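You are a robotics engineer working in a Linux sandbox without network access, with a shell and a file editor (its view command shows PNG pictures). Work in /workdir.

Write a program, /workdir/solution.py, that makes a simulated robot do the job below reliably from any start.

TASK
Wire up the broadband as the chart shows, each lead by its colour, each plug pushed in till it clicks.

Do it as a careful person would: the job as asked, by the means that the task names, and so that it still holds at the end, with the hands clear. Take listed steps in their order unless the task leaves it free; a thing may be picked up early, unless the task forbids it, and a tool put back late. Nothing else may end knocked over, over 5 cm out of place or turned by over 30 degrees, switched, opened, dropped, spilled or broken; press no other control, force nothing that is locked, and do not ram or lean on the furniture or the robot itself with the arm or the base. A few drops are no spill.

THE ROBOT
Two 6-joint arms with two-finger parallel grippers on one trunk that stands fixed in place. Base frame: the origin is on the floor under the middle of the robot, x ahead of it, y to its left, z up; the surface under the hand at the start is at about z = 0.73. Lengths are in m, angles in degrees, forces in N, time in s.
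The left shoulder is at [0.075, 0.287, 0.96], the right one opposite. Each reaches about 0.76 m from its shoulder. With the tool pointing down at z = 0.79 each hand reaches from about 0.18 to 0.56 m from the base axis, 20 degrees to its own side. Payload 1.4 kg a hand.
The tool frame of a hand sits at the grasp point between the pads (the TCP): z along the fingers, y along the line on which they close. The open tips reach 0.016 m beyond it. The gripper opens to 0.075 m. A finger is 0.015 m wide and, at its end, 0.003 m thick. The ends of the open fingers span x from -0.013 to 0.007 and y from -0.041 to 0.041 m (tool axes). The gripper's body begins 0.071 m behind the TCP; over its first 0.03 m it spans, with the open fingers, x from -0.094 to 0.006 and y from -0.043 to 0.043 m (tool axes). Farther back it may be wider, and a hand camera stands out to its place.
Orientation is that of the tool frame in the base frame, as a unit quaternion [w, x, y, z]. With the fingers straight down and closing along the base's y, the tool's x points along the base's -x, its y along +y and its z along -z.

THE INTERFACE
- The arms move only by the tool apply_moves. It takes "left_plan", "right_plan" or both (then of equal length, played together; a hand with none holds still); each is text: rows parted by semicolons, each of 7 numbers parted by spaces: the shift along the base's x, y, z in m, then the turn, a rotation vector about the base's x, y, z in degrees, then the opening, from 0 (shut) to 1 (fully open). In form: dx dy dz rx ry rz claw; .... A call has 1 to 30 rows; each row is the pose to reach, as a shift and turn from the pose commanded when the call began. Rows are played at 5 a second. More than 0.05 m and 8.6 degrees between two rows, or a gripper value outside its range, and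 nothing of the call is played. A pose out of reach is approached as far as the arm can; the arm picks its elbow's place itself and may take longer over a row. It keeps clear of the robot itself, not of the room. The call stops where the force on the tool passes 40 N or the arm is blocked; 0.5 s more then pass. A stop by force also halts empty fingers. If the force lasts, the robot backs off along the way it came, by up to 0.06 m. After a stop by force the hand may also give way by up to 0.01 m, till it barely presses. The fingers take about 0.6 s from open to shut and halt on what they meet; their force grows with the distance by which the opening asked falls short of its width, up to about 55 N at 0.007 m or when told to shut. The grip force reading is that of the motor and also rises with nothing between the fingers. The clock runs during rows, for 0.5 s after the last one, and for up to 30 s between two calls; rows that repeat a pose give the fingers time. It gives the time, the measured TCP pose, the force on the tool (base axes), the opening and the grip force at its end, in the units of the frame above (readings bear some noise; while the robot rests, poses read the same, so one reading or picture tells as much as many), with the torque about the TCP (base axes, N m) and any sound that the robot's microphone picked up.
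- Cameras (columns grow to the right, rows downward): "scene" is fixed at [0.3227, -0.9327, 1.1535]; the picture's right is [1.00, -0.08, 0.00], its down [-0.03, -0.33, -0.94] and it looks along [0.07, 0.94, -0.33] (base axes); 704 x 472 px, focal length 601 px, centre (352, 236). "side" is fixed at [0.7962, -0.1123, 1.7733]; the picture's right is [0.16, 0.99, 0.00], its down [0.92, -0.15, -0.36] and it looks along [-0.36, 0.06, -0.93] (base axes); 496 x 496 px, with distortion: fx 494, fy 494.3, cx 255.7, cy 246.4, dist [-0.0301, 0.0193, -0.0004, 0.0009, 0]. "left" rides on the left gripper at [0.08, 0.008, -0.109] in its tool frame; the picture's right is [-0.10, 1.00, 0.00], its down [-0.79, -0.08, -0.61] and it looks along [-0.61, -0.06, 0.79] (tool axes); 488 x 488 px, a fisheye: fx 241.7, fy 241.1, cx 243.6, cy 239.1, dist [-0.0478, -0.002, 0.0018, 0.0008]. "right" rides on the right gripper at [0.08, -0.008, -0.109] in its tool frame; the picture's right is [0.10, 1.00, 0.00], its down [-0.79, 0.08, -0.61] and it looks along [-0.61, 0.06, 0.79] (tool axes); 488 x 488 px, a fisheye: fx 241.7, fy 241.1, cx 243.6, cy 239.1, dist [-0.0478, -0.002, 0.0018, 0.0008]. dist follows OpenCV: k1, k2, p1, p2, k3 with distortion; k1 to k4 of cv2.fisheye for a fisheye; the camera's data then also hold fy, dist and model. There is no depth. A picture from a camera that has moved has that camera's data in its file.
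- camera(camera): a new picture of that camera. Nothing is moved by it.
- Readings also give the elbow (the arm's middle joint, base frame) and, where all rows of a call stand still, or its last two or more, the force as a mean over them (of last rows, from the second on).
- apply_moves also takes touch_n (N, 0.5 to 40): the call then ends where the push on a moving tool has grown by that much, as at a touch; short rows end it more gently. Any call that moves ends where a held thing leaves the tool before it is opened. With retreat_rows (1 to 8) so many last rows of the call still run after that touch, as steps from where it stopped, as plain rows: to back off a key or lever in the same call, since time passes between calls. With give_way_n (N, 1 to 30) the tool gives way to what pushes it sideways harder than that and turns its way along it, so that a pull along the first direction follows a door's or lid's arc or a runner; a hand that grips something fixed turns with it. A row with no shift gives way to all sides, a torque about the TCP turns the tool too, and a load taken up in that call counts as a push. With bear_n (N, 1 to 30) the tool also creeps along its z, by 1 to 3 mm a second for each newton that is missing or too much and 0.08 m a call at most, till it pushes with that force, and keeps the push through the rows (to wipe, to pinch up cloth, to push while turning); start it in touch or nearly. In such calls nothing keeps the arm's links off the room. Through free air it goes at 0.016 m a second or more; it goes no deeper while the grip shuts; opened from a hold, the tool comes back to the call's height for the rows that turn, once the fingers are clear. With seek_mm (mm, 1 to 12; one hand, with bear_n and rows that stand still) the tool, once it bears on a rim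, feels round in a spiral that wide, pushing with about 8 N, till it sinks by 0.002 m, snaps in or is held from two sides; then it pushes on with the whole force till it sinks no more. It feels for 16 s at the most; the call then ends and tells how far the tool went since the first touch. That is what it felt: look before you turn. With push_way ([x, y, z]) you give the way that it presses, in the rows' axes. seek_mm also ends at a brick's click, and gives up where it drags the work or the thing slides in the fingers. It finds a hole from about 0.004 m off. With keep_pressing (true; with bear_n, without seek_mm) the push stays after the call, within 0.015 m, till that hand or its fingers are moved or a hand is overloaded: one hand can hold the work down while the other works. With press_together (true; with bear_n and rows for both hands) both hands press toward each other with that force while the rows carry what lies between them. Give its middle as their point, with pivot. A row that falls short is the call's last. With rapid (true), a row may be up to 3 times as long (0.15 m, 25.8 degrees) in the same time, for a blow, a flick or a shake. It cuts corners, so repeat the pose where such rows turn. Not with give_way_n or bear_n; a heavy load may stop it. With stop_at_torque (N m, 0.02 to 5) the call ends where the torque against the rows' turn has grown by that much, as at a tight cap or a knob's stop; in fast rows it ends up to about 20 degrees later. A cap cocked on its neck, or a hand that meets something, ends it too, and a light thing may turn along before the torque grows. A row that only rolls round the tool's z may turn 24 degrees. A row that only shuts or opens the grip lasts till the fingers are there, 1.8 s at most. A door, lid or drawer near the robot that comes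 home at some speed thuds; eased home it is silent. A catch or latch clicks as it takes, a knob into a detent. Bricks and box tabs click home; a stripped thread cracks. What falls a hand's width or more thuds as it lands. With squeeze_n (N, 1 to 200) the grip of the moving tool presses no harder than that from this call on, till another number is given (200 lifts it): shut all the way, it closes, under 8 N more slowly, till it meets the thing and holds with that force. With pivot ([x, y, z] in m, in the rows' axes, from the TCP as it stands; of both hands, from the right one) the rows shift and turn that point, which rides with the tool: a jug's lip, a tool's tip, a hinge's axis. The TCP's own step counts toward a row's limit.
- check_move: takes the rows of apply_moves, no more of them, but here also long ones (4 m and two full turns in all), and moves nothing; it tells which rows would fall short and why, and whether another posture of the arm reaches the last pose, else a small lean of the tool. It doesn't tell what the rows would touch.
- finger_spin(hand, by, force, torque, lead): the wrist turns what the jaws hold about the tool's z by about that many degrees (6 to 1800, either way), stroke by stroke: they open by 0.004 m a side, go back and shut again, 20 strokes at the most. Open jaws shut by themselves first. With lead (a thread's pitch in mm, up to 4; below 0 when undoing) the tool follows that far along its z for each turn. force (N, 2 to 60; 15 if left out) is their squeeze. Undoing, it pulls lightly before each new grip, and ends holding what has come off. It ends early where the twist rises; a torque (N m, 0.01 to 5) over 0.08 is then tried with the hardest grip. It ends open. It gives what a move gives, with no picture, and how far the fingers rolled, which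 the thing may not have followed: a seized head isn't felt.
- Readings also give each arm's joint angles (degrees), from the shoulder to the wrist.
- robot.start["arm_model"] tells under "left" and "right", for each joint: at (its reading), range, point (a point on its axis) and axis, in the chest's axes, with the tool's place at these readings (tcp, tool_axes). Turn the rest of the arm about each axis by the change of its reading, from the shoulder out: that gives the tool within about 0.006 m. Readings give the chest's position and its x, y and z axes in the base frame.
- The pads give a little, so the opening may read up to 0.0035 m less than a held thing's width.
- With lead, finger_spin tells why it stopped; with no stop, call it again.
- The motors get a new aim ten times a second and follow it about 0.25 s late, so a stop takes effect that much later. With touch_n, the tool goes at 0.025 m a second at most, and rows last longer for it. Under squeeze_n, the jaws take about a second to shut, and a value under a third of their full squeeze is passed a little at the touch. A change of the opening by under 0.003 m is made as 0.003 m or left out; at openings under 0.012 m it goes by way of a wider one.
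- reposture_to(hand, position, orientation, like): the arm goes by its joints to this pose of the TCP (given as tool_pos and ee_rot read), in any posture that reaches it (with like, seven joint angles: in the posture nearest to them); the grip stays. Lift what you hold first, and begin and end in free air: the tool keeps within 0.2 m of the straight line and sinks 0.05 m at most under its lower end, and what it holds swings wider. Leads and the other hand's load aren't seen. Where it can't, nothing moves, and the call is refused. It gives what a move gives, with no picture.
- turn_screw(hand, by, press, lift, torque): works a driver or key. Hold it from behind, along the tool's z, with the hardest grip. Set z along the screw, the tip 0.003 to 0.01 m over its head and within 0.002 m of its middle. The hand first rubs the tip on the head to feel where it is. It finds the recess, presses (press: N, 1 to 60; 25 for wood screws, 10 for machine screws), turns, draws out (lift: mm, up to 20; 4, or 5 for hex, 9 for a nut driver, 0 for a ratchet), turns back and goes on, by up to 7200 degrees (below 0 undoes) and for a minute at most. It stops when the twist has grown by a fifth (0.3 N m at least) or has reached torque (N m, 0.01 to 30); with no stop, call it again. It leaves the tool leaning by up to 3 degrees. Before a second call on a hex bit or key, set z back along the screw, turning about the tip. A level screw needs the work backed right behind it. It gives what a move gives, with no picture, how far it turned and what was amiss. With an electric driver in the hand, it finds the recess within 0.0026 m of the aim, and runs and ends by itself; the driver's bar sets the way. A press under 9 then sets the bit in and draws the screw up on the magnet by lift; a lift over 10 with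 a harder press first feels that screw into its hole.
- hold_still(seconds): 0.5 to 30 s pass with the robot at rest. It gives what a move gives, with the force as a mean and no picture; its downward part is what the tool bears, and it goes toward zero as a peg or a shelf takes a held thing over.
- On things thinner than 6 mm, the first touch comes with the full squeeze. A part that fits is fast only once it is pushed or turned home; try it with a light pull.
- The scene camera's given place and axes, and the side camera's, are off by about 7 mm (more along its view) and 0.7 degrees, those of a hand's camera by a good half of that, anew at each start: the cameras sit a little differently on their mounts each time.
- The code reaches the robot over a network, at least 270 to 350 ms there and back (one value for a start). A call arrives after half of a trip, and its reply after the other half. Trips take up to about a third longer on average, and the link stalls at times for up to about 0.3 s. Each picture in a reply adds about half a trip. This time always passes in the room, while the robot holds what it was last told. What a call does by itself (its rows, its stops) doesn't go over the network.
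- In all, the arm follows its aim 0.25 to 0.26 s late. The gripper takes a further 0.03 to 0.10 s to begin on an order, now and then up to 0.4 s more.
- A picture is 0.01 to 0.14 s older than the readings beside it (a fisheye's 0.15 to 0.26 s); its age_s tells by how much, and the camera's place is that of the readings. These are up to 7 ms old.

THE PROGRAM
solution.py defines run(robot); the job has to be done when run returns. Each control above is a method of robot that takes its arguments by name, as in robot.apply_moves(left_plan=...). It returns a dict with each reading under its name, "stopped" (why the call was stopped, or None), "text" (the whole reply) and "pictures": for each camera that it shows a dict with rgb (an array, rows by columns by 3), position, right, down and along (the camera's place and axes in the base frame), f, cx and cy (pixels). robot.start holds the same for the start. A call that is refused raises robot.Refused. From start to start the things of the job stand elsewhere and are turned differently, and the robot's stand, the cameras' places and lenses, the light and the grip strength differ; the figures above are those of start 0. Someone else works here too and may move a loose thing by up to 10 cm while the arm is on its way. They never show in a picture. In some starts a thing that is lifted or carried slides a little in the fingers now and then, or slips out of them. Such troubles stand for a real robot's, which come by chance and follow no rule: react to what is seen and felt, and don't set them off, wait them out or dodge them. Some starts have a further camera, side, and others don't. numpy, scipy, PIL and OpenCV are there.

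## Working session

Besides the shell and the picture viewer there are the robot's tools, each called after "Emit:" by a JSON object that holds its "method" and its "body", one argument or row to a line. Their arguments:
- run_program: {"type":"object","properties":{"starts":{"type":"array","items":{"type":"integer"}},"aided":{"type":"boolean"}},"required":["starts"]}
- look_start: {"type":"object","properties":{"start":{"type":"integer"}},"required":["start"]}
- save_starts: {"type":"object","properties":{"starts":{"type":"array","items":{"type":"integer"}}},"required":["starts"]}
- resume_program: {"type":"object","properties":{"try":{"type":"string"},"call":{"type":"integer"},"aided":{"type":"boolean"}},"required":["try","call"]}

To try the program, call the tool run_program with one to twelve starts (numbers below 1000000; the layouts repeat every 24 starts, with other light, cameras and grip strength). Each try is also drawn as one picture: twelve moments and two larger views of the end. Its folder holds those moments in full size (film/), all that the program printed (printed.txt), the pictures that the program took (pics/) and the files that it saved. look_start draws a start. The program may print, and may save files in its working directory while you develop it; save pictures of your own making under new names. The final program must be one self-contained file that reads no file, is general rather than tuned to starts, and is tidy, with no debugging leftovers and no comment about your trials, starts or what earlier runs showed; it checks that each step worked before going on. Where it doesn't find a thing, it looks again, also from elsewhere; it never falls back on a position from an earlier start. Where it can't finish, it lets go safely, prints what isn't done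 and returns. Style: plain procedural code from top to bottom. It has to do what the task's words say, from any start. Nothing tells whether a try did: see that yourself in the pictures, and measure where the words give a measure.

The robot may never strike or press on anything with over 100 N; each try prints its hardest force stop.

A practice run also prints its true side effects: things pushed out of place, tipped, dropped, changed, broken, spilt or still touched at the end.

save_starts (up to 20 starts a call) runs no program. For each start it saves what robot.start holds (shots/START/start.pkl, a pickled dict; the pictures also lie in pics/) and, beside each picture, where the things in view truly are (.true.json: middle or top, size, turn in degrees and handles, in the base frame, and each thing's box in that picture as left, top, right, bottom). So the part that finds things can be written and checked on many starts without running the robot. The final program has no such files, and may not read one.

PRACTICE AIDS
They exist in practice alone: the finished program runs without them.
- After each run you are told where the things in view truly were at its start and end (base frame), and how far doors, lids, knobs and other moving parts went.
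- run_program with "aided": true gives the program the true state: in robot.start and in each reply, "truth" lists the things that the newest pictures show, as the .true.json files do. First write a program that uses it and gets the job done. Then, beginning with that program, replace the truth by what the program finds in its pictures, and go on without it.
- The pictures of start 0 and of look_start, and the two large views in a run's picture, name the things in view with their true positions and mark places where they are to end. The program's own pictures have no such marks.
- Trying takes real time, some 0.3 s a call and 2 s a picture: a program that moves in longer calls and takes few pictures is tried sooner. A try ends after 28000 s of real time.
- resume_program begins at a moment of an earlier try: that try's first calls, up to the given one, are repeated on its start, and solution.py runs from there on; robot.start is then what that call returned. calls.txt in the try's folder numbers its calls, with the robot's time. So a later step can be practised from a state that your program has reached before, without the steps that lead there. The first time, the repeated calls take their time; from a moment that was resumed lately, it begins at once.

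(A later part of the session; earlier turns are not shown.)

Emit:
{"method": "run_program", "body": {
  "starts": [34,24,40,41,47,45],
  "aided": true
}}

```text
start 34: the program ran to its end; ended at 1100 s after 621 calls; force stops 4, the hardest at 41 N; side effects: none; picture: runs/019_start34/film.png
truly, at the start (base frame, m): yellow lead middle [0.362, 0.042, 0.732]; yellow plug middle [0.459, 0.124, 0.736], turned -66.0 degrees; yellow plug middle [0.498, 0.036, 0.736], turned -66.0 degrees; blue lead middle [0.335, 0.304, 0.733]; blue plug middle [0.458, 0.323, 0.737], turned -107.0 degrees; blue plug middle [0.45, 0.229, 0.736], turned -104.0 degrees; black lead middle [0.221, -0.156, 0.727]; black plug middle [0.34, -0.121, 0.737], turned -103.0 degrees; black plug middle [0.34, -0.219, 0.736], turned -97.0 degrees; red lead middle [0.354, 0.397, 0.733]; red plug middle [0.467, 0.465, 0.736], turned -79.0 degrees; red plug middle [0.483, 0.372, 0.736], turned -82.0 degrees; white lead middle [0.286, -0.061, 0.733]; white plug middle [0.414, -0.009, 0.735], turned -84.0 degrees; white plug middle [0.398, -0.107, 0.734], turned -87.0 degrees
truly, at the end (base frame, m): yellow lead middle [0.487, 0.126, 0.752]; yellow plug middle [0.547, 0.215, 0.776], turned -90.0 degrees; yellow plug middle [0.649, 0.065, 0.776], turned -90.0 degrees; blue lead middle [0.439, 0.042, 0.749]; blue plug middle [0.547, 0.157, 0.776], turned -89.0 degrees; blue plug middle [0.547, -0.076, 0.776], turned -91.0 degrees; black lead middle [0.497, -0.101, 0.762]; black plug middle [0.545, -0.222, 0.775], turned -90.0 degrees; black plug middle [0.648, 0.011, 0.776], turned -89.0 degrees; red lead middle [0.432, 0.318, 0.751]; red plug middle [0.547, 0.39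, 0.776], turned -89.0 degrees; red plug middle [0.546, 0.273, 0.776], turned -89.0 degrees; white lead middle [0.451, -0.188, 0.753]; white plug middle [0.545, -0.277, 0.776], turned -91.0 degrees; white plug middle [0.544, -0.133, 0.776], turned -89.0 degrees; thumb nut middle [0.33, -0.5, 0.741], turned -90.0 degrees

start 24: the program ran to its end; ended at 616 s after 374 calls; force stops 0; side effects: none; picture: runs/019_start24/film.png
truly, at the start (base frame, m): yellow lead middle [0.348, 0.034, 0.732]; yellow plug middle [0.487, 0.033, 0.736], turned -121.0 degrees; yellow plug middle [0.437, -0.049, 0.736], turned -122.0 degrees; blue lead middle [0.292, 0.138, 0.733]; blue plug middle [0.419, 0.171, 0.736], turned -97.0 degrees; blue plug middle [0.408, 0.076, 0.736], turned -97.0 degrees; black lead middle [0.261, -0.361, 0.732]; black plug middle [0.37, -0.289, 0.736], turned -78.0 degrees; black plug middle [0.389, -0.383, 0.736], turned -78.0 degrees; red lead middle [0.383, 0.193, 0.732]; red plug middle [0.503, 0.249, 0.736], turned -86.0 degrees; red plug middle [0.509, 0.153, 0.736], turned -86.0 degrees; white lead middle [0.333, -0.245, 0.732]; white plug middle [0.434, -0.168, 0.735], turned -70.0 degrees; white plug middle [0.465, -0.259, 0.734], turned -70.0 degrees
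truly, at the end (base frame, m): yellow lead middle [0.509, -0.011, 0.755]; yellow plug middle [0.547, 0.115, 0.776], turned -90.0 degrees; yellow plug middle [0.649, -0.034, 0.776], turned -91.0 degrees; blue lead middle [0.448, -0.071, 0.751]; blue plug middle [0.547, 0.057, 0.776], turned -90.0 degrees; blue plug middle [0.547, -0.177, 0.776], turned -90.0 degrees; black lead middle [0.496, -0.2, 0.757]; black plug middle [0.648, -0.089, 0.776], turned -90.0 degrees; black plug middle [0.546, -0.322, 0.776], turned -90.0 degrees; red lead middle [0.428, 0.224, 0.75]; red plug middle [0.547, 0.29, 0.776], turned -89.0 degrees; red plug middle [0.547, 0.173, 0.776], turned -90.0 degrees; white lead middle [0.451, -0.296, 0.755]; white plug middle [0.546, -0.378, 0.776], turned -90.0 degrees; white plug middle [0.544, -0.233, 0.776], turned -90.0 degrees; thumb nut middle [0.33, -0.6, 0.741], turned -90.0 degrees

start 40: the program ran to its end; ended at 646 s after 388 calls; force stops 0; side effects: none; picture: runs/019_start40/film.png
truly, at the start (base frame, m): yellow lead middle [0.323, 0.105, 0.733]; yellow plug middle [0.453, 0.096, 0.736], turned -114.0 degrees; yellow plug middle [0.414, 0.008, 0.736], turned -114.0 degrees; blue lead middle [0.308, 0.183, 0.733]; blue plug middle [0.438, 0.157, 0.736], turned -121.0 degrees; blue plug middle [0.385, 0.076, 0.736], turned -123.0 degrees; black lead middle [0.324, -0.184, 0.732]; black plug middle [0.444, -0.132, 0.736], turned -88.0 degrees; black plug middle [0.447, -0.228, 0.736], turned -88.0 degrees; red lead middle [0.318, 0.264, 0.733]; red plug middle [0.429, 0.336, 0.736], turned -78.0 degrees; red plug middle [0.448, 0.241, 0.737], turned -80.0 degrees; white lead middle [0.287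, -0.127, 0.733]; white plug middle [0.404, -0.072, 0.735], turned -86.0 degrees; white plug middle [0.41, -0.167, 0.734], turned -87.0 degrees; thumb nut middle [0.28, -0.5, 0.741], turned -90.0 degrees
truly, at the end (base frame, m): yellow lead middle [0.439, 0.112, 0.752]; yellow plug middle [0.497, 0.215, 0.776], turned -90.0 degrees; yellow plug middle [0.599, 0.065, 0.776], turned -90.0 degrees; blue lead middle [0.421, 0.08, 0.755]; blue plug middle [0.497, -0.076, 0.776], turned -91.0 degrees; blue plug middle [0.497, 0.157, 0.776], turned -90.0 degrees; black lead middle [0.446, -0.098, 0.755]; black plug middle [0.598, 0.011, 0.776], turned -90.0 degrees; black plug middle [0.496, -0.222, 0.776], turned -90.0 degrees; red lead middle [0.405, 0.277, 0.754]; red plug middle [0.497, 0.39, 0.776], turned -90.0 degrees; red plug middle [0.497, 0.273, 0.776], turned -90.0 degrees; white lead middle [0.402, -0.195, 0.755]; white plug middle [0.496, -0.278, 0.776], turned -90.0 degrees; white plug middle [0.494, -0.133, 0.776], turned -90.0 degrees; thumb nut middle [0.35, -0.5, 0.741], turned -90.0 degrees

start 41: the program ran to its end; ended at 582 s after 336 calls; force stops 1, the hardest at 40 N; side effects: none; picture: runs/019_start41/film.png
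truly, at the start (base frame, m): yellow lead middle [0.271, -0.043, 0.732]; yellow plug middle [0.4, -0.015, 0.736], turned -99.0 degrees; yellow plug middle [0.385, -0.11, 0.736], turned -99.0 degrees; blue lead middle [0.289, 0.073, 0.733]; blue plug middle [0.405, 0.135, 0.736], turned -84.0 degrees; blue plug middle [0.417, 0.04, 0.736], turned -83.0 degrees; black lead middle [0.284, -0.355, 0.732]; black plug middle [0.414, -0.355, 0.736], turned -112.0 degrees; black plug middle [0.378, -0.445, 0.736], turned -112.0 degrees; red lead middle [0.292, 0.164, 0.732]; red plug middle [0.436, 0.174, 0.736], turned -106.0 degrees; red plug middle [0.38, 0.084, 0.736], turned -98.0 degrees; white lead middle [0.264, -0.157, 0.732]; white plug middle [0.394, -0.158, 0.735], turned -112.0 degrees; white plug middle [0.357, -0.246, 0.734], turned -112.0 degrees
truly, at the end (base frame, m): yellow lead middle [0.44, -0.038, 0.752]; yellow plug middle [0.497, 0.065, 0.776], turned -90.0 degrees; yellow plug middle [0.599, -0.085, 0.776], turned -90.0 degrees; blue lead middle [0.389, -0.11, 0.752]; blue plug middle [0.497, 0.007, 0.776], turned -89.0 degrees; blue plug middle [0.497, -0.227, 0.776], turned -90.0 degrees; black lead middle [0.447, -0.236, 0.752]; black plug middle [0.598, -0.139, 0.776], turned -90.0 degrees; black plug middle [0.495, -0.372, 0.776], turned -90.0 degrees; red lead middle [0.378, 0.18, 0.752]; red plug middle [0.497, 0.24, 0.776], turned -90.0 degrees; red plug middle [0.497, 0.123, 0.776], turned -89.0 degrees; white lead middle [0.397, -0.355, 0.755]; white plug middle [0.495, -0.428, 0.776], turned -90.0 degrees; white plug middle [0.494, -0.283, 0.776], turned -89.0 degrees; thumb nut middle [0.35, -0.65, 0.741], turned -90.0 degrees

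start 47: the program ran to its end; ended at 646 s after 398 calls; force stops 0; side effects: none; picture: runs/019_start47/film.png
truly, at the start (base frame, m): yellow lead middle [0.336, -0.051, 0.732]; yellow plug middle [0.437, 0.033, 0.736], turned -72.0 degrees; yellow plug middle [0.468, -0.058, 0.736], turned -72.0 degrees; blue lead middle [0.346, 0.192, 0.733]; blue plug middle [0.468, 0.234, 0.736], turned -95.0 degrees; blue plug middle [0.469, 0.139, 0.736], turned -92.0 degrees; black lead middle [0.418, -0.463, 0.732]; black plug middle [0.493, -0.356, 0.736], turned -57.0 degrees; black plug middle [0.546, -0.436, 0.736], turned -57.0 degrees; red lead middle [0.349, 0.268, 0.732]; red plug middle [0.478, 0.294, 0.736], turned -99.0 degrees; red plug middle [0.462, 0.199, 0.736], turned -99.0 degrees; white lead middle [0.378, -0.167, 0.732]; white plug middle [0.505, -0.139, 0.735], turned -99.0 degrees; white plug middle [0.489, -0.234, 0.734], turned -99.0 degrees
truly, at the end (base frame, m): yellow lead middle [0.489, 0.061, 0.754]; yellow plug middle [0.547, 0.165, 0.776], turned -89.0 degrees; yellow plug middle [0.649, 0.015, 0.776], turned -90.0 degrees; blue lead middle [0.445, 0.0, 0.747]; blue plug middle [0.547, 0.107, 0.776], turned -90.0 degrees; blue plug middle [0.547, -0.126, 0.776], turned -92.0 degrees; black lead middle [0.512, -0.137, 0.767]; black plug middle [0.648, -0.039, 0.776], turned -90.0 degrees; black plug middle [0.546, -0.272, 0.776], turned -90.0 degrees; red lead middle [0.428, 0.284, 0.752]; red plug middle [0.547, 0.34, 0.776], turned -90.0 degrees; red plug middle [0.547, 0.223, 0.776], turned -91.0 degrees; white lead middle [0.461, -0.223, 0.76]; white plug middle [0.545, -0.328, 0.776], turned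 -91.0 degrees; white plug middle [0.544, -0.183, 0.776], turned -89.0 degrees; thumb nut middle [0.33, -0.55, 0.741], turned -90.0 degrees

start 45: the program ran to its end; ended at 558 s after 344 calls; force stops 2, the hardest at 40 N; side effects: none; picture: runs/019_start45/film.png
truly, at the start (base frame, m): yellow lead middle [0.323, -0.014, 0.732]; yellow plug middle [0.449, 0.024, 0.736], turned -95.0 degrees; yellow plug middle [0.442, -0.072, 0.736], turned -95.0 degrees; blue lead middle [0.316, 0.112, 0.732]; blue plug middle [0.44, 0.156, 0.736], turned -92.0 degrees; blue plug middle [0.437, 0.06, 0.736], turned -92.0 degrees; black lead middle [0.305, -0.369, 0.732]; black plug middle [0.419, -0.307, 0.736], turned -83.0 degrees; black plug middle [0.431, -0.402, 0.736], turned -83.0 degrees; red lead middle [0.363, 0.341, 0.732]; red plug middle [0.491, 0.311, 0.736], turned -125.0 degrees; red plug middle [0.436, 0.232, 0.736], turned -125.0 degrees; white lead middle [0.305, -0.062, 0.733]; white plug middle [0.429, -0.023, 0.735], turned -94.0 degrees; white plug middle [0.421, -0.118, 0.734], turned -94.0 degrees
truly, at the end (base frame, m): yellow lead middle [0.488, 0.015, 0.752]; yellow plug middle [0.547, 0.115, 0.776], turned -90.0 degrees; yellow plug middle [0.649, -0.035, 0.776], turned -90.0 degrees; blue lead middle [0.439, -0.06, 0.752]; blue plug middle [0.547, 0.057, 0.776], turned -90.0 degrees; blue plug middle [0.547, -0.177, 0.776], turned -91.0 degrees; black lead middle [0.497, -0.186, 0.751]; black plug middle [0.647, -0.089, 0.776], turned -89.0 degrees; black plug middle [0.546, -0.322, 0.776], turned -90.0 degrees; red lead middle [0.428, 0.228, 0.752]; red plug middle [0.547, 0.29, 0.776], turned -89.0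 degrees; red plug middle [0.547, 0.173, 0.776], turned -90.0 degrees; white lead middle [0.447, -0.305, 0.756]; white plug middle [0.545, -0.378, 0.777], turned -90.0 degrees; white plug middle [0.544, -0.233, 0.776], turned -90.0 degrees; thumb nut middle [0.33, -0.6, 0.741], turned -90.0 degrees
```

```bash
cd /workdir && ls && ls src dev runs && wc -l src/*.py dev/hooks.py && cat dev/rep.sh
```

```text
dev
pics
runs
shots
solution.py
src
start0
view
dev:
DB.pkl
HD.pkl
P.pkl
_lib.py
arm.py
ba.py
base0.py
blk.pkl
boards.pkl
build.py
camlib.py
common.py
draw_layouts.py
e1.py
e2.py
e3.py
e4.py
e5.py
e6.py
find.pkl
g1.py
grip.pkl
gripba.py
gripba2.py
hd2.py
held_data.py
hooks.py
layouts.py
mont.py
plugdata.py
rep.sh
src_v31
t_blk.py
t_board.py
t_find.py
t_free.py
t_fric.py
t_h2.py
t_h3.py
t_held.py
t_hov.py
t_k.py
t_k2.py
t_k3.py
t_lock.py
t_map.py
t_order.py
t_plugs.py
t_reach.py
t_site.py
t_still.py
t_trace.py
t_w.py
tex.py
v2.py
views.py

runs:
002_start1
004_start4
005_start4
006_start1
006_start10
006_start11
006_start12
006_start19
006_start7
007_start1
008_start1
009_start1
010_start1
011_start1
011_start7
012_start1
013_start1
014_start1
015_start1
015_start2
015_start4
015_start7
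016_start1
017_start10
017_start13
017_start14
017_start2
018_start0
018_start10
018_start19
018_start2
018_start3
018_start5
019_start24
019_start34
019_start40
019_start41
019_start45
019_start47

src:
00_head.py
01_const.py
02_board.py
03_font.py
10_geom.py
20_hand.py
30_board.py
40_arm.py
50_plugs.py
55_held.py
60_rig.py
70_order.py
80_work.py
   16 src/00_head.py
   36 src/01_const.py
   47 src/02_board.py
   26 src/03_font.py
  119 src/10_geom.py
   70 src/20_hand.py
  176 src/30_board.py
   48 src/40_arm.py
  246 src/50_plugs.py
   66 src/55_held.py
  145 src/60_rig.py
   97 src/70_order.py
  552 src/80_work.py
  103 dev/hooks.py
 1747 total
#!/bin/bash
# short report of a run: rep.sh 018
for d in /workdir/runs/$1_*; do echo "== $(basename $d) $(tail -1 $d/log.txt)"
python3 - $d/log.txt <<'P'
import sys,re
line='';out=[]
for l in open(sys.argv[1]):
    if '==== WIRE' in l:
        if line.startswith('@') and not ended: print(line,'-> put off/lost')
        ended=False;m=re.match(r"\[(\d+) .*WIRE (\w+) \('(\w+)'",l);line='@%s %s/%s'%(m[1],m[2][:3],m[3][:3]);bad=False
    elif 'INSPECT' in l:
        m=re.search(r'#(\d+) (\w)\w+ (\w+) (\[.*?\] \S+)( true-est nose \[(.*?)\] pitch/yaw \[(.*?)\])?',l);line+=' #%s%s %s'%(m[1],m[2],re.sub(r'[. ]+',' ',m[4]))+' UNSEEN'*(m[3]=='False')
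        if m[6] and max(abs(float(x)) for x in m[6].split())>3.4: line+=' ERR[%s]'%m[6];bad=True
    elif 'GRIP' in l: m=re.search(r'width (\S+) pitch (\d+) off \[(.*)\]',l);o=[float(x) for x in m[3].split()];line+=' g%s/p%s'%(m[1],m[2])+(' off%s'%o if max(map(abs,o))>3.6 else '')
    elif 'SHIFTS' in l: line+=' S'
    elif 'HOOK' in l: line+=' HOOK'
    elif 'GUESS' in l: print('   ',l.strip())
    elif 'WAYOUT' in l: line+=' W'
    elif 'HELD' in l:
        m=re.search(r'#(\d+) score (\S+) fit \((.*?)\) true \(?(.*?)\)?$',l);f=[float(x) for x in m[3].split()]
        t=[float(x) for x in m[4].split()] if m[4]!='None' else f
        if abs(t[1])>2 or abs(t[2])>4 or abs(t[0])>3.5 or abs(f[1]-t[1])>2.2: line+=' HELD#%s s%s fit%s true%s'%(m[1],m[2],f,t);bad=True
    elif 'PRESS' in l:
        ok=' True ' in l;line+=' P+' if ok else ' P-%s'%re.sub(r'\s+',' ',l.split('False')[1].strip()).replace('true nose','n');bad|=not ok
    elif 'stopped in' in l: line+=' STOP(%s)'%l.split()[3];bad=True
    elif 'HOME?' in l:
        m=re.search(r'#(\d+) .*?\[(.*?)\]',l);o=[float(x) for x in m[2].split()]
        if o[0]>=2.5 or o[1]<3: print('   ',l.strip()[:110])
    elif 'RESULT' in l:
        r=l.strip().split(') ')[-1];ended=True
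        if r!='home' or bad: print(line,'->',r)
        else: out.append(line.split()[1])
    elif 'SEEN' in l and 'survey' not in line:
        if line.startswith('@') and not ended: print(line,'-> lost')
        line='survey';print(l.split(']')[0]+'] survey')
    elif 'NOT HOME' in l or 'Traceback' in l or 'Error' in l or 'Refused' in l: print(l.strip())
print('plain:',len(out))
P
done
```

```bash
cd /workdir && cat src/00_head.py src/01_const.py src/02_board.py src/10_geom.py src/20_hand.py; wc src/03_font.py
```

```text
"""Wires up the broadband: five leads, ten plugs, each pushed home in the socket that the chart gives it.

Lengths are in mm, angles in degrees and poses are 4 x 4 matrices. The arms' readings are some degrees off, so
every picture of a hand camera is matched with a model of the board that carries the devices, and all aiming
is done in the board's frame: x into the sockets, y to the left, z up, the origin on the table.
"""
import collections
import functools
import itertools
from types import SimpleNamespace

import cv2
import numpy as np
from scipy.ndimage import gaussian_filter1d
from scipy.spatial.transform import Rotation

# The hand, in its tool frame. Of each pair the second entry is the finger on the robot's outer side.
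SIDE = {'left': 1, 'right': -1}
LENS_RADIUS = 250
FINGER_TIP = 15.1
FINGER_HEIGHTS = (12, 0, -13, -26, -40, -50, -60)
FINGER_THICKNESS = ((2.63, 4.72, 7.31, 13.0, 18.8, 23.3, 25.2), (3.89, 5.9, 8.39, 13.9, 19.7, 23.7, 23.8))
FINGER_GAP = (0.31, 1.41)
FINGER_FRONT = ((-13.0, 10), (-23.4, -5), (-32.6, -20), (-42.4, -35))
WRIST_X, WRIST_RADIUS = -41.0, 27.8
HAND_BODY = [[x, y, z] for x in (8, -60) for y in (-48, 48) for z in (-62, -95)]
HAND_WRIST = [[-35, y, z] for y in (-30, 30) for z in (-90, -150)]

BOARD_NEAR = (560, -40, 730)
GRID = 0.5
JOINTS = [0, 1, 3, 4, 5, 6]
PLUG_LEVEL = 7
FULL_OPENING = 75
BENT_ELBOW = 28
ROUNDING = 0.4
STIFFNESS = np.array([80, 80, 80, 10, 10, 10])
HAND_BALLS = [[80, 0, -109, 24], [-41, 0, -150, 40], [-41, 0, -230, 50]] + [[x, y, -85, 15] for x in (-8, -45, -80) for y in (-35, 35)]
STAND_FRONT, STAND_TOP, LEFT_BOUND = 205, 90, 500
CRUISE = 100
PLAYS = (16, 9)
PAD_GIVE = 1.0
PITCHES = (36, 39, 42, 33, 45, 30, 48, 51)
TIP_REST = 1.3
LEAST_FIT = {'red': 0.35, 'yellow': 0.35, 'blue': 0.41, 'black': 0.5, 'white': 0.57}
AIMS = (0, 0, 2, -2)
FORCES = (22, 28)
WOOD_TINT = np.array([0.2, 0.15])
CORD_WIDTH = 4.4
SURVEYS = ((385, 0), (440, -50), (350, 30))
INSPECTIONS = ((30, 0), (15, 8), (0, 12), (-10, 18), (-25, 24))
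ROUNDS = 45
STEEP_PITCHES = (14, 0, 28, 40)
# The board and its devices as rounded boxes: x from, x to, y from, y to, z from, z to, edge radius.
BOXES = {
    'board': (-2.2, 197.5, -405, 405, 0, 12, 0),
    'TELEPHONE': (0, 119, 262.5, 377.5, 12.4, 74, 5.5),
    'ROUTER': (0, 129.3, 49.8, 240.2, 12.4, 74, 5.5),
    'FIBRE': (102, 191.6, -87, 22.2, 12.2, 74, 3.6),
    'DRIVE': (0, 129.3, -232.4, -118.3, 12.2, 74, 4.2),
    'BACKUP': (0, 126.3, -377.2, -263, 12.8, 74, 3.6),
}
DARK_DEVICES = ('TELEPHONE', 'ROUTER', 'DRIVE')
# Sockets by device and label: kind and y. All are at one height.
SOCKETS = {
    ('TELEPHONE', 'LINE'): ('RJ45', 320, 46),
    ('ROUTER', 'PHONE'): ('RJ45', 203, 46),
    ('ROUTER', 'WAN'): ('RJ45', 145, 46),
    ('ROUTER', 'LAN'): ('RJ45', 87, 46),
    ('FIBRE', 'LAN'): ('RJ45', -5.3, 46),
    ('FIBRE', 'POWER'): ('barrel', -59.3, 46),
    ('DRIVE', 'LAN'): ('RJ45', -147.2, 46),
    ('DRIVE', 'USB'): ('USB-C', -203.2, 46),
    ('BACKUP', '12 V'): ('barrel', -292, 46),
    ('BACKUP', 'USB'): ('USB-A', -348, 46),
}
HOLES = {'RJ45': (12.9, 8.9), 'barrel': (6.7, 6.7), 'USB-C': (9.4, 3.4), 'USB-A': (13.3, 5.9)}
# Printed words: device, face, text, y, z on a front or x on a top, and type size.
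PRINT = [(d, 'front', t, y+0.2, 63.4, {'LINE':11.45,'LAN':11.45,'POWER':10.9}.get(t,11.1)) for (d, t), (k, y, z) in SOCKETS.items()] + [
    (d, 'top', t, y+0.2, BOXES[d][0] + 11.3, {'PHONE': 11.4, 'POWER': 10.7,'USB':13.5,'12 V':13.6}.get(t, 14.1)) for (d, t), (k, y, z) in SOCKETS.items()] + [
    ('TELEPHONE', 'top', 'TELEPHONE', 320.2, 35.6, 11.45), ('ROUTER', 'top', 'ROUTER', 145.1, 35.6, 16.85), ('FIBRE', 'top', 'FIBRE', -31.7, 137.6, 20.8),
    ('DRIVE', 'top', 'DRIVE', -175.1, 35.6, 21.05), ('BACKUP', 'top', 'BACKUP', -319.9, 35.6, 16.2)]

# Plugs, in their own frame (x ahead, the origin in the body's front face): the body's width and height,
# then the nose's length, width and height.
PLUGS = {'RJ45': (15, 13, 12, 11.7, 7.7), 'barrel': (12, 12, 9.5, 5.5, 5.5),
         'USB-A': (16, 10, 8, 12.1, 4.7), 'USB-C': (13, 9, 6.5, 8.2, 2.4)}
BODY, BOOT = 27.5, 11
# The chart: each lead's colour and its two sockets.
CHART = {
    'red': (('TELEPHONE', 'LINE'), ('ROUTER', 'PHONE')),
    'yellow': (('ROUTER', 'WAN'), ('FIBRE', 'LAN')),
    'blue': (('ROUTER', 'LAN'), ('DRIVE', 'LAN')),
    'black': (('FIBRE', 'POWER'), ('BACKUP', '12 V')),
    'white': (('DRIVE', 'USB'), ('BACKUP', 'USB')),
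}
COLOUR = {socket: colour for colour, ends in CHART.items() for socket in ends}
MATE = {socket: mate for a, b in CHART.values() for socket, mate in ((a, b), (b, a))}
SEAT = 0.8
CORD, CORD_SPAN = 385, 290

# ---------------------------------------------------------------- geometry and pictures

def pose(position=(0, 0, 0), turn=(0, 0, 0)):
    """Pose from a position and a rotation vector."""
    out = np.eye(4)
    out[:3, :3] = cv2.Rodrigues(np.radians(np.array(turn, float)))[0]
    out[:3, 3] = position
    return out


def turn_of(frame):
    return Rotation.from_matrix(frame[:3, :3]).as_rotvec(degrees=True)


def inverse(frame):
    return np.linalg.inv(frame)


def carry(frame, points):
    return np.asarray(points, float) @ frame[:3, :3].T + frame[:3, 3]


def unit(vectors):
    return vectors / (np.linalg.norm(vectors, axis=-1, keepdims=True) + 1e-12)


def nudged(frame, step, pivot=None):
    """The frame shifted by step[:3] and turned by step[3:] about the pivot (its own origin if none is given)."""
    pivot = frame[:3, 3] if pivot is None else pivot
    return pose(pivot + step[:3], step[3:]) @ pose(-pivot) @ frame


def lens(picture, points):
    """Pixels of points given in a fisheye camera's own frame."""
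    x, y, z = points[..., 0], points[..., 1], points[..., 2]
    radius = np.sqrt(x * x + y * y) + 1e-9
    angle = np.minimum(np.arctan2(radius, z), 1.5)
    k, square = [float(v) for v in picture['dist']], angle * angle
    scale = angle * (1 + square * (k[0] + square * (k[1] + square * (k[2] + square * k[3])))) / radius
    return np.stack([picture['f'] * scale * x + picture['cx'], picture['fy'] * scale * y + picture['cy']], -1)


def project(picture, camera, points):
    return lens(picture, (np.asarray(points, float) - camera[:3, 3]) @ camera[:3, :3])


def rays(picture, pixels):
    """Unit rays, in the camera's own frame, through the pixels."""
    x = (pixels[..., 0] - picture['cx']) / picture['f']
    y = (pixels[..., 1] - picture['cy']) / picture['fy']
    radius = np.hypot(x, y) + 1e-9
    k, angle = picture['dist'], radius
    for _ in range(6):
        square = angle * angle
        angle = radius / (1 + square * (k[0] + square * (k[1] + square * (k[2] + square * k[3]))))
    return np.stack([np.sin(angle) * x / radius, np.sin(angle) * y / radius, np.cos(angle)], -1)


def sample(image, pixels, how=cv2.INTER_LINEAR):
    """Image values at a two-dimensional array of pixels; zero outside the image."""
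    return cv2.remap(image, pixels.astype(np.float32), None, how)


def blurred(image, sigma):
    return cv2.GaussianBlur(image, (0, 0), sigma)


def disc(radius):
    return cv2.getStructuringElement(cv2.MORPH_ELLIPSE, (2 * int(round(radius)) + 1,) * 2)


def prepared(picture):
    """The picture with the forms of it that the searches below work on."""
    rgb = picture['rgb'].astype(np.float32)
    rows, columns = np.indices(rgb.shape[:2])
    inside = np.hypot(columns - picture['cx'], rows - picture['cy']) < LENS_RADIUS
    log = np.log(blurred(rgb, 0.8) + 12)
    tint = np.dstack([log.mean(2), log[..., 0] - log[..., 1], log[..., 1] - log[..., 2]])
    return dict(picture, colour=rgb, grey=rgb.mean(2), tint=tint, inside=inside)


def peak_offset(before, at, after):
    """Where the parabola through three neighbouring values has its top."""
    return np.clip(0.5 * (before - after) / np.minimum(before - 2 * at + after, -1e-9), -1, 1)


def find_edges(picture, camera, points, tangents, reach, image, signed):
    """Looks across each model edge for the strongest step; gives its pixel, the normal and the step's size."""
    pixels = project(picture, camera, points)
    along = unit(project(picture, camera, points + 0.1 * tangents) - pixels)
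    normals = np.stack([along[:, 1], -along[:, 0]], 1)
    offsets = np.arange(-reach - 1, reach + 1.01, 0.25)
    lines = pixels[:, None] + normals[:, None] * offsets[:, None]
    profile = sum(sample(image, lines + side * along[:, None], cv2.INTER_CUBIC) for side in (-1, 0, 1)) / 3
    profile = profile.reshape(len(points), len(offsets), -1)
    level = np.sqrt(np.abs(profile[:, 8:] + profile[:, :-8]).mean(2) + 10)
    change = profile[:, 8:] - profile[:, :-8]
    if signed:
        step = change.mean(2) / level
    else:
        step = np.sqrt(change.mean(2) ** 2 + 6 * change.var(2)) / level
    best, index = step.argmax(1), np.arange(len(points))
    inner = np.clip(best, 1, step.shape[1] - 2)
    offset = offsets[4:-4][inner] + 0.25 * peak_offset(*(step[index, inner + k] for k in (-1, 0, 1)))
    return pixels + normals * offset[:, None], normals, np.where(best == inner, step[index, inner], 0)


def solve(residuals, start, spread, softness, rounds=6):
    """Robust least squares, with a prior of the given spread about zero; also gives the covariance."""
    values, prior = np.array(start, float), np.diag(1 / np.square(np.array(spread, float)))
    for _ in range(rounds):
        errors = residuals(values)
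        slopes = np.array([residuals(values + 0.01 * e) - errors for e in np.eye(len(values))]).T / 0.01
        weighted = slopes.T / (1 + (errors / softness) ** 2)
        information = weighted @ slopes + prior
        values = values - np.linalg.solve(information, weighted @ errors + prior @ values)
    return values, np.linalg.inv(information)


# ---------------------------------------------------------------- the hand in its own camera

def finger_outline(hand, width, side):
    """One finger's outer and inner outline, as its hand's camera sees them, in the tool frame."""
    thickness, gap = FINGER_THICKNESS[side == SIDE[hand]], FINGER_GAP[side == SIDE[hand]]
    outer = np.array([[7.1, side * (width / 2 + t), z] for t, z in zip(thickness, FINGER_HEIGHTS)])
    inner = np.array([[x, side * (width / 2 + gap), z] for x, z in FINGER_FRONT])
    return outer, inner


def hand_edges(hand, width, mount):
    """Points and tangents on the outlines of the fingers and the wrist, the dark side to the tangent's right."""
    points, tangents = [], []
    for side in (1, -1):
        outer, inner = finger_outline(hand, width, side)
        for line, sense in [(outer, side)] + [(inner, -side)] * (width > 40):
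            for a, b in zip(line[:-1], line[1:]):
                points += [a + part * (b - a) for part in (0.15, 0.38, 0.62, 0.85)]
                tangents += [unit(b - a) * sense] * 4
        points.append([7.0, side * (width / 2 + 0.8), FINGER_TIP])
        tangents.append([0, 1, 0])
        offset = mount[:2, 3] - [WRIST_X, 0.24 * SIDE[hand]]
        angle = np.arctan2(offset[1], offset[0]) + side * np.arccos(WRIST_RADIUS / np.linalg.norm(offset))
        for z in np.linspace(-100, -122, 6):
            points.append([*(mount[:2, 3] - offset + WRIST_RADIUS * np.array([np.cos(angle), np.sin(angle)])), z])
            tangents.append([0, 0, -side])
    return np.array(points, float), np.array(tangents, float)


def fit_mount(hand, nominal, shots):
    """The camera's true pose in the tool frame from (picture, opening) pairs, and the share of edges that fit."""
    best = (nominal, 0.0)
    smooth = [blurred(picture['grey'], 0.7) for picture, _ in shots]
    for guess in [(0, 0, 0), (5, 0, 5), (-5, 0, -5), (5, 0, -5), (-5, 0, 5)]:
        step = np.array([*guess, 0, 0, 0], float)
        for reach in (14, 10, 6, 4, 2, 2):
            mount, found = nudged(nominal, step), []
            for (picture, width), image in zip(shots, smooth):
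                points, tangents = hand_edges(hand, width, mount)
                pixels, normals, strength = find_edges(picture, mount, points, tangents, reach, image, True)
                keep = strength > 0.8
                found.append((points[keep], pixels[keep], normals[keep]))
            points, pixels, normals = (np.concatenate(part) for part in zip(*found))

            def misfit(values):
                return ((project(shots[0][0], nudged(nominal, values), points) - pixels) * normals).sum(1) / 0.5

            step, _ = solve(misfit, step, [4, 4, 4, 0.3, 0.3, 0.3], 0.4 * reach, 4)
        share = np.sum(np.abs(misfit(step)) < 1) / sum(len(hand_edges(hand, w, mount)[0]) for _, w in shots)
        if share > best[1]:
            best = (nudged(nominal, step), share)
    return best


def hand_mask(picture, hand, mount, width):
    """Where the hand's own fingers and body hide the room."""
    mask = np.zeros(picture['grey'].shape, np.uint8)
    shapes = [HAND_BODY, HAND_WRIST]
    for side in (1, -1):
        outer, inner = finger_outline(hand, width, side)
        tip = [[x, side * (width / 2 + y), FINGER_TIP] for x in (7, -8) for y in (0, 2.5)]
        sections = [tip] + [[[x, y, z] for x in (a[0], -13 + 0.65 * (z - 10)) for y in (a[1], inner[0, 1])]
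                            for a in [*outer, outer[-1] - [0, 0, 12]] for z in [a[2]]]
        shapes += [a + b for a, b in zip(sections[:-1], sections[1:])]
    for shape in shapes:
        corners = np.round(project(picture, mount, shape) * 16).astype(np.int32)
        cv2.fillConvexPoly(mask, cv2.convexHull(corners), 1, shift=4)
    return mask > 0

  26  346 1318 src/03_font.py
```

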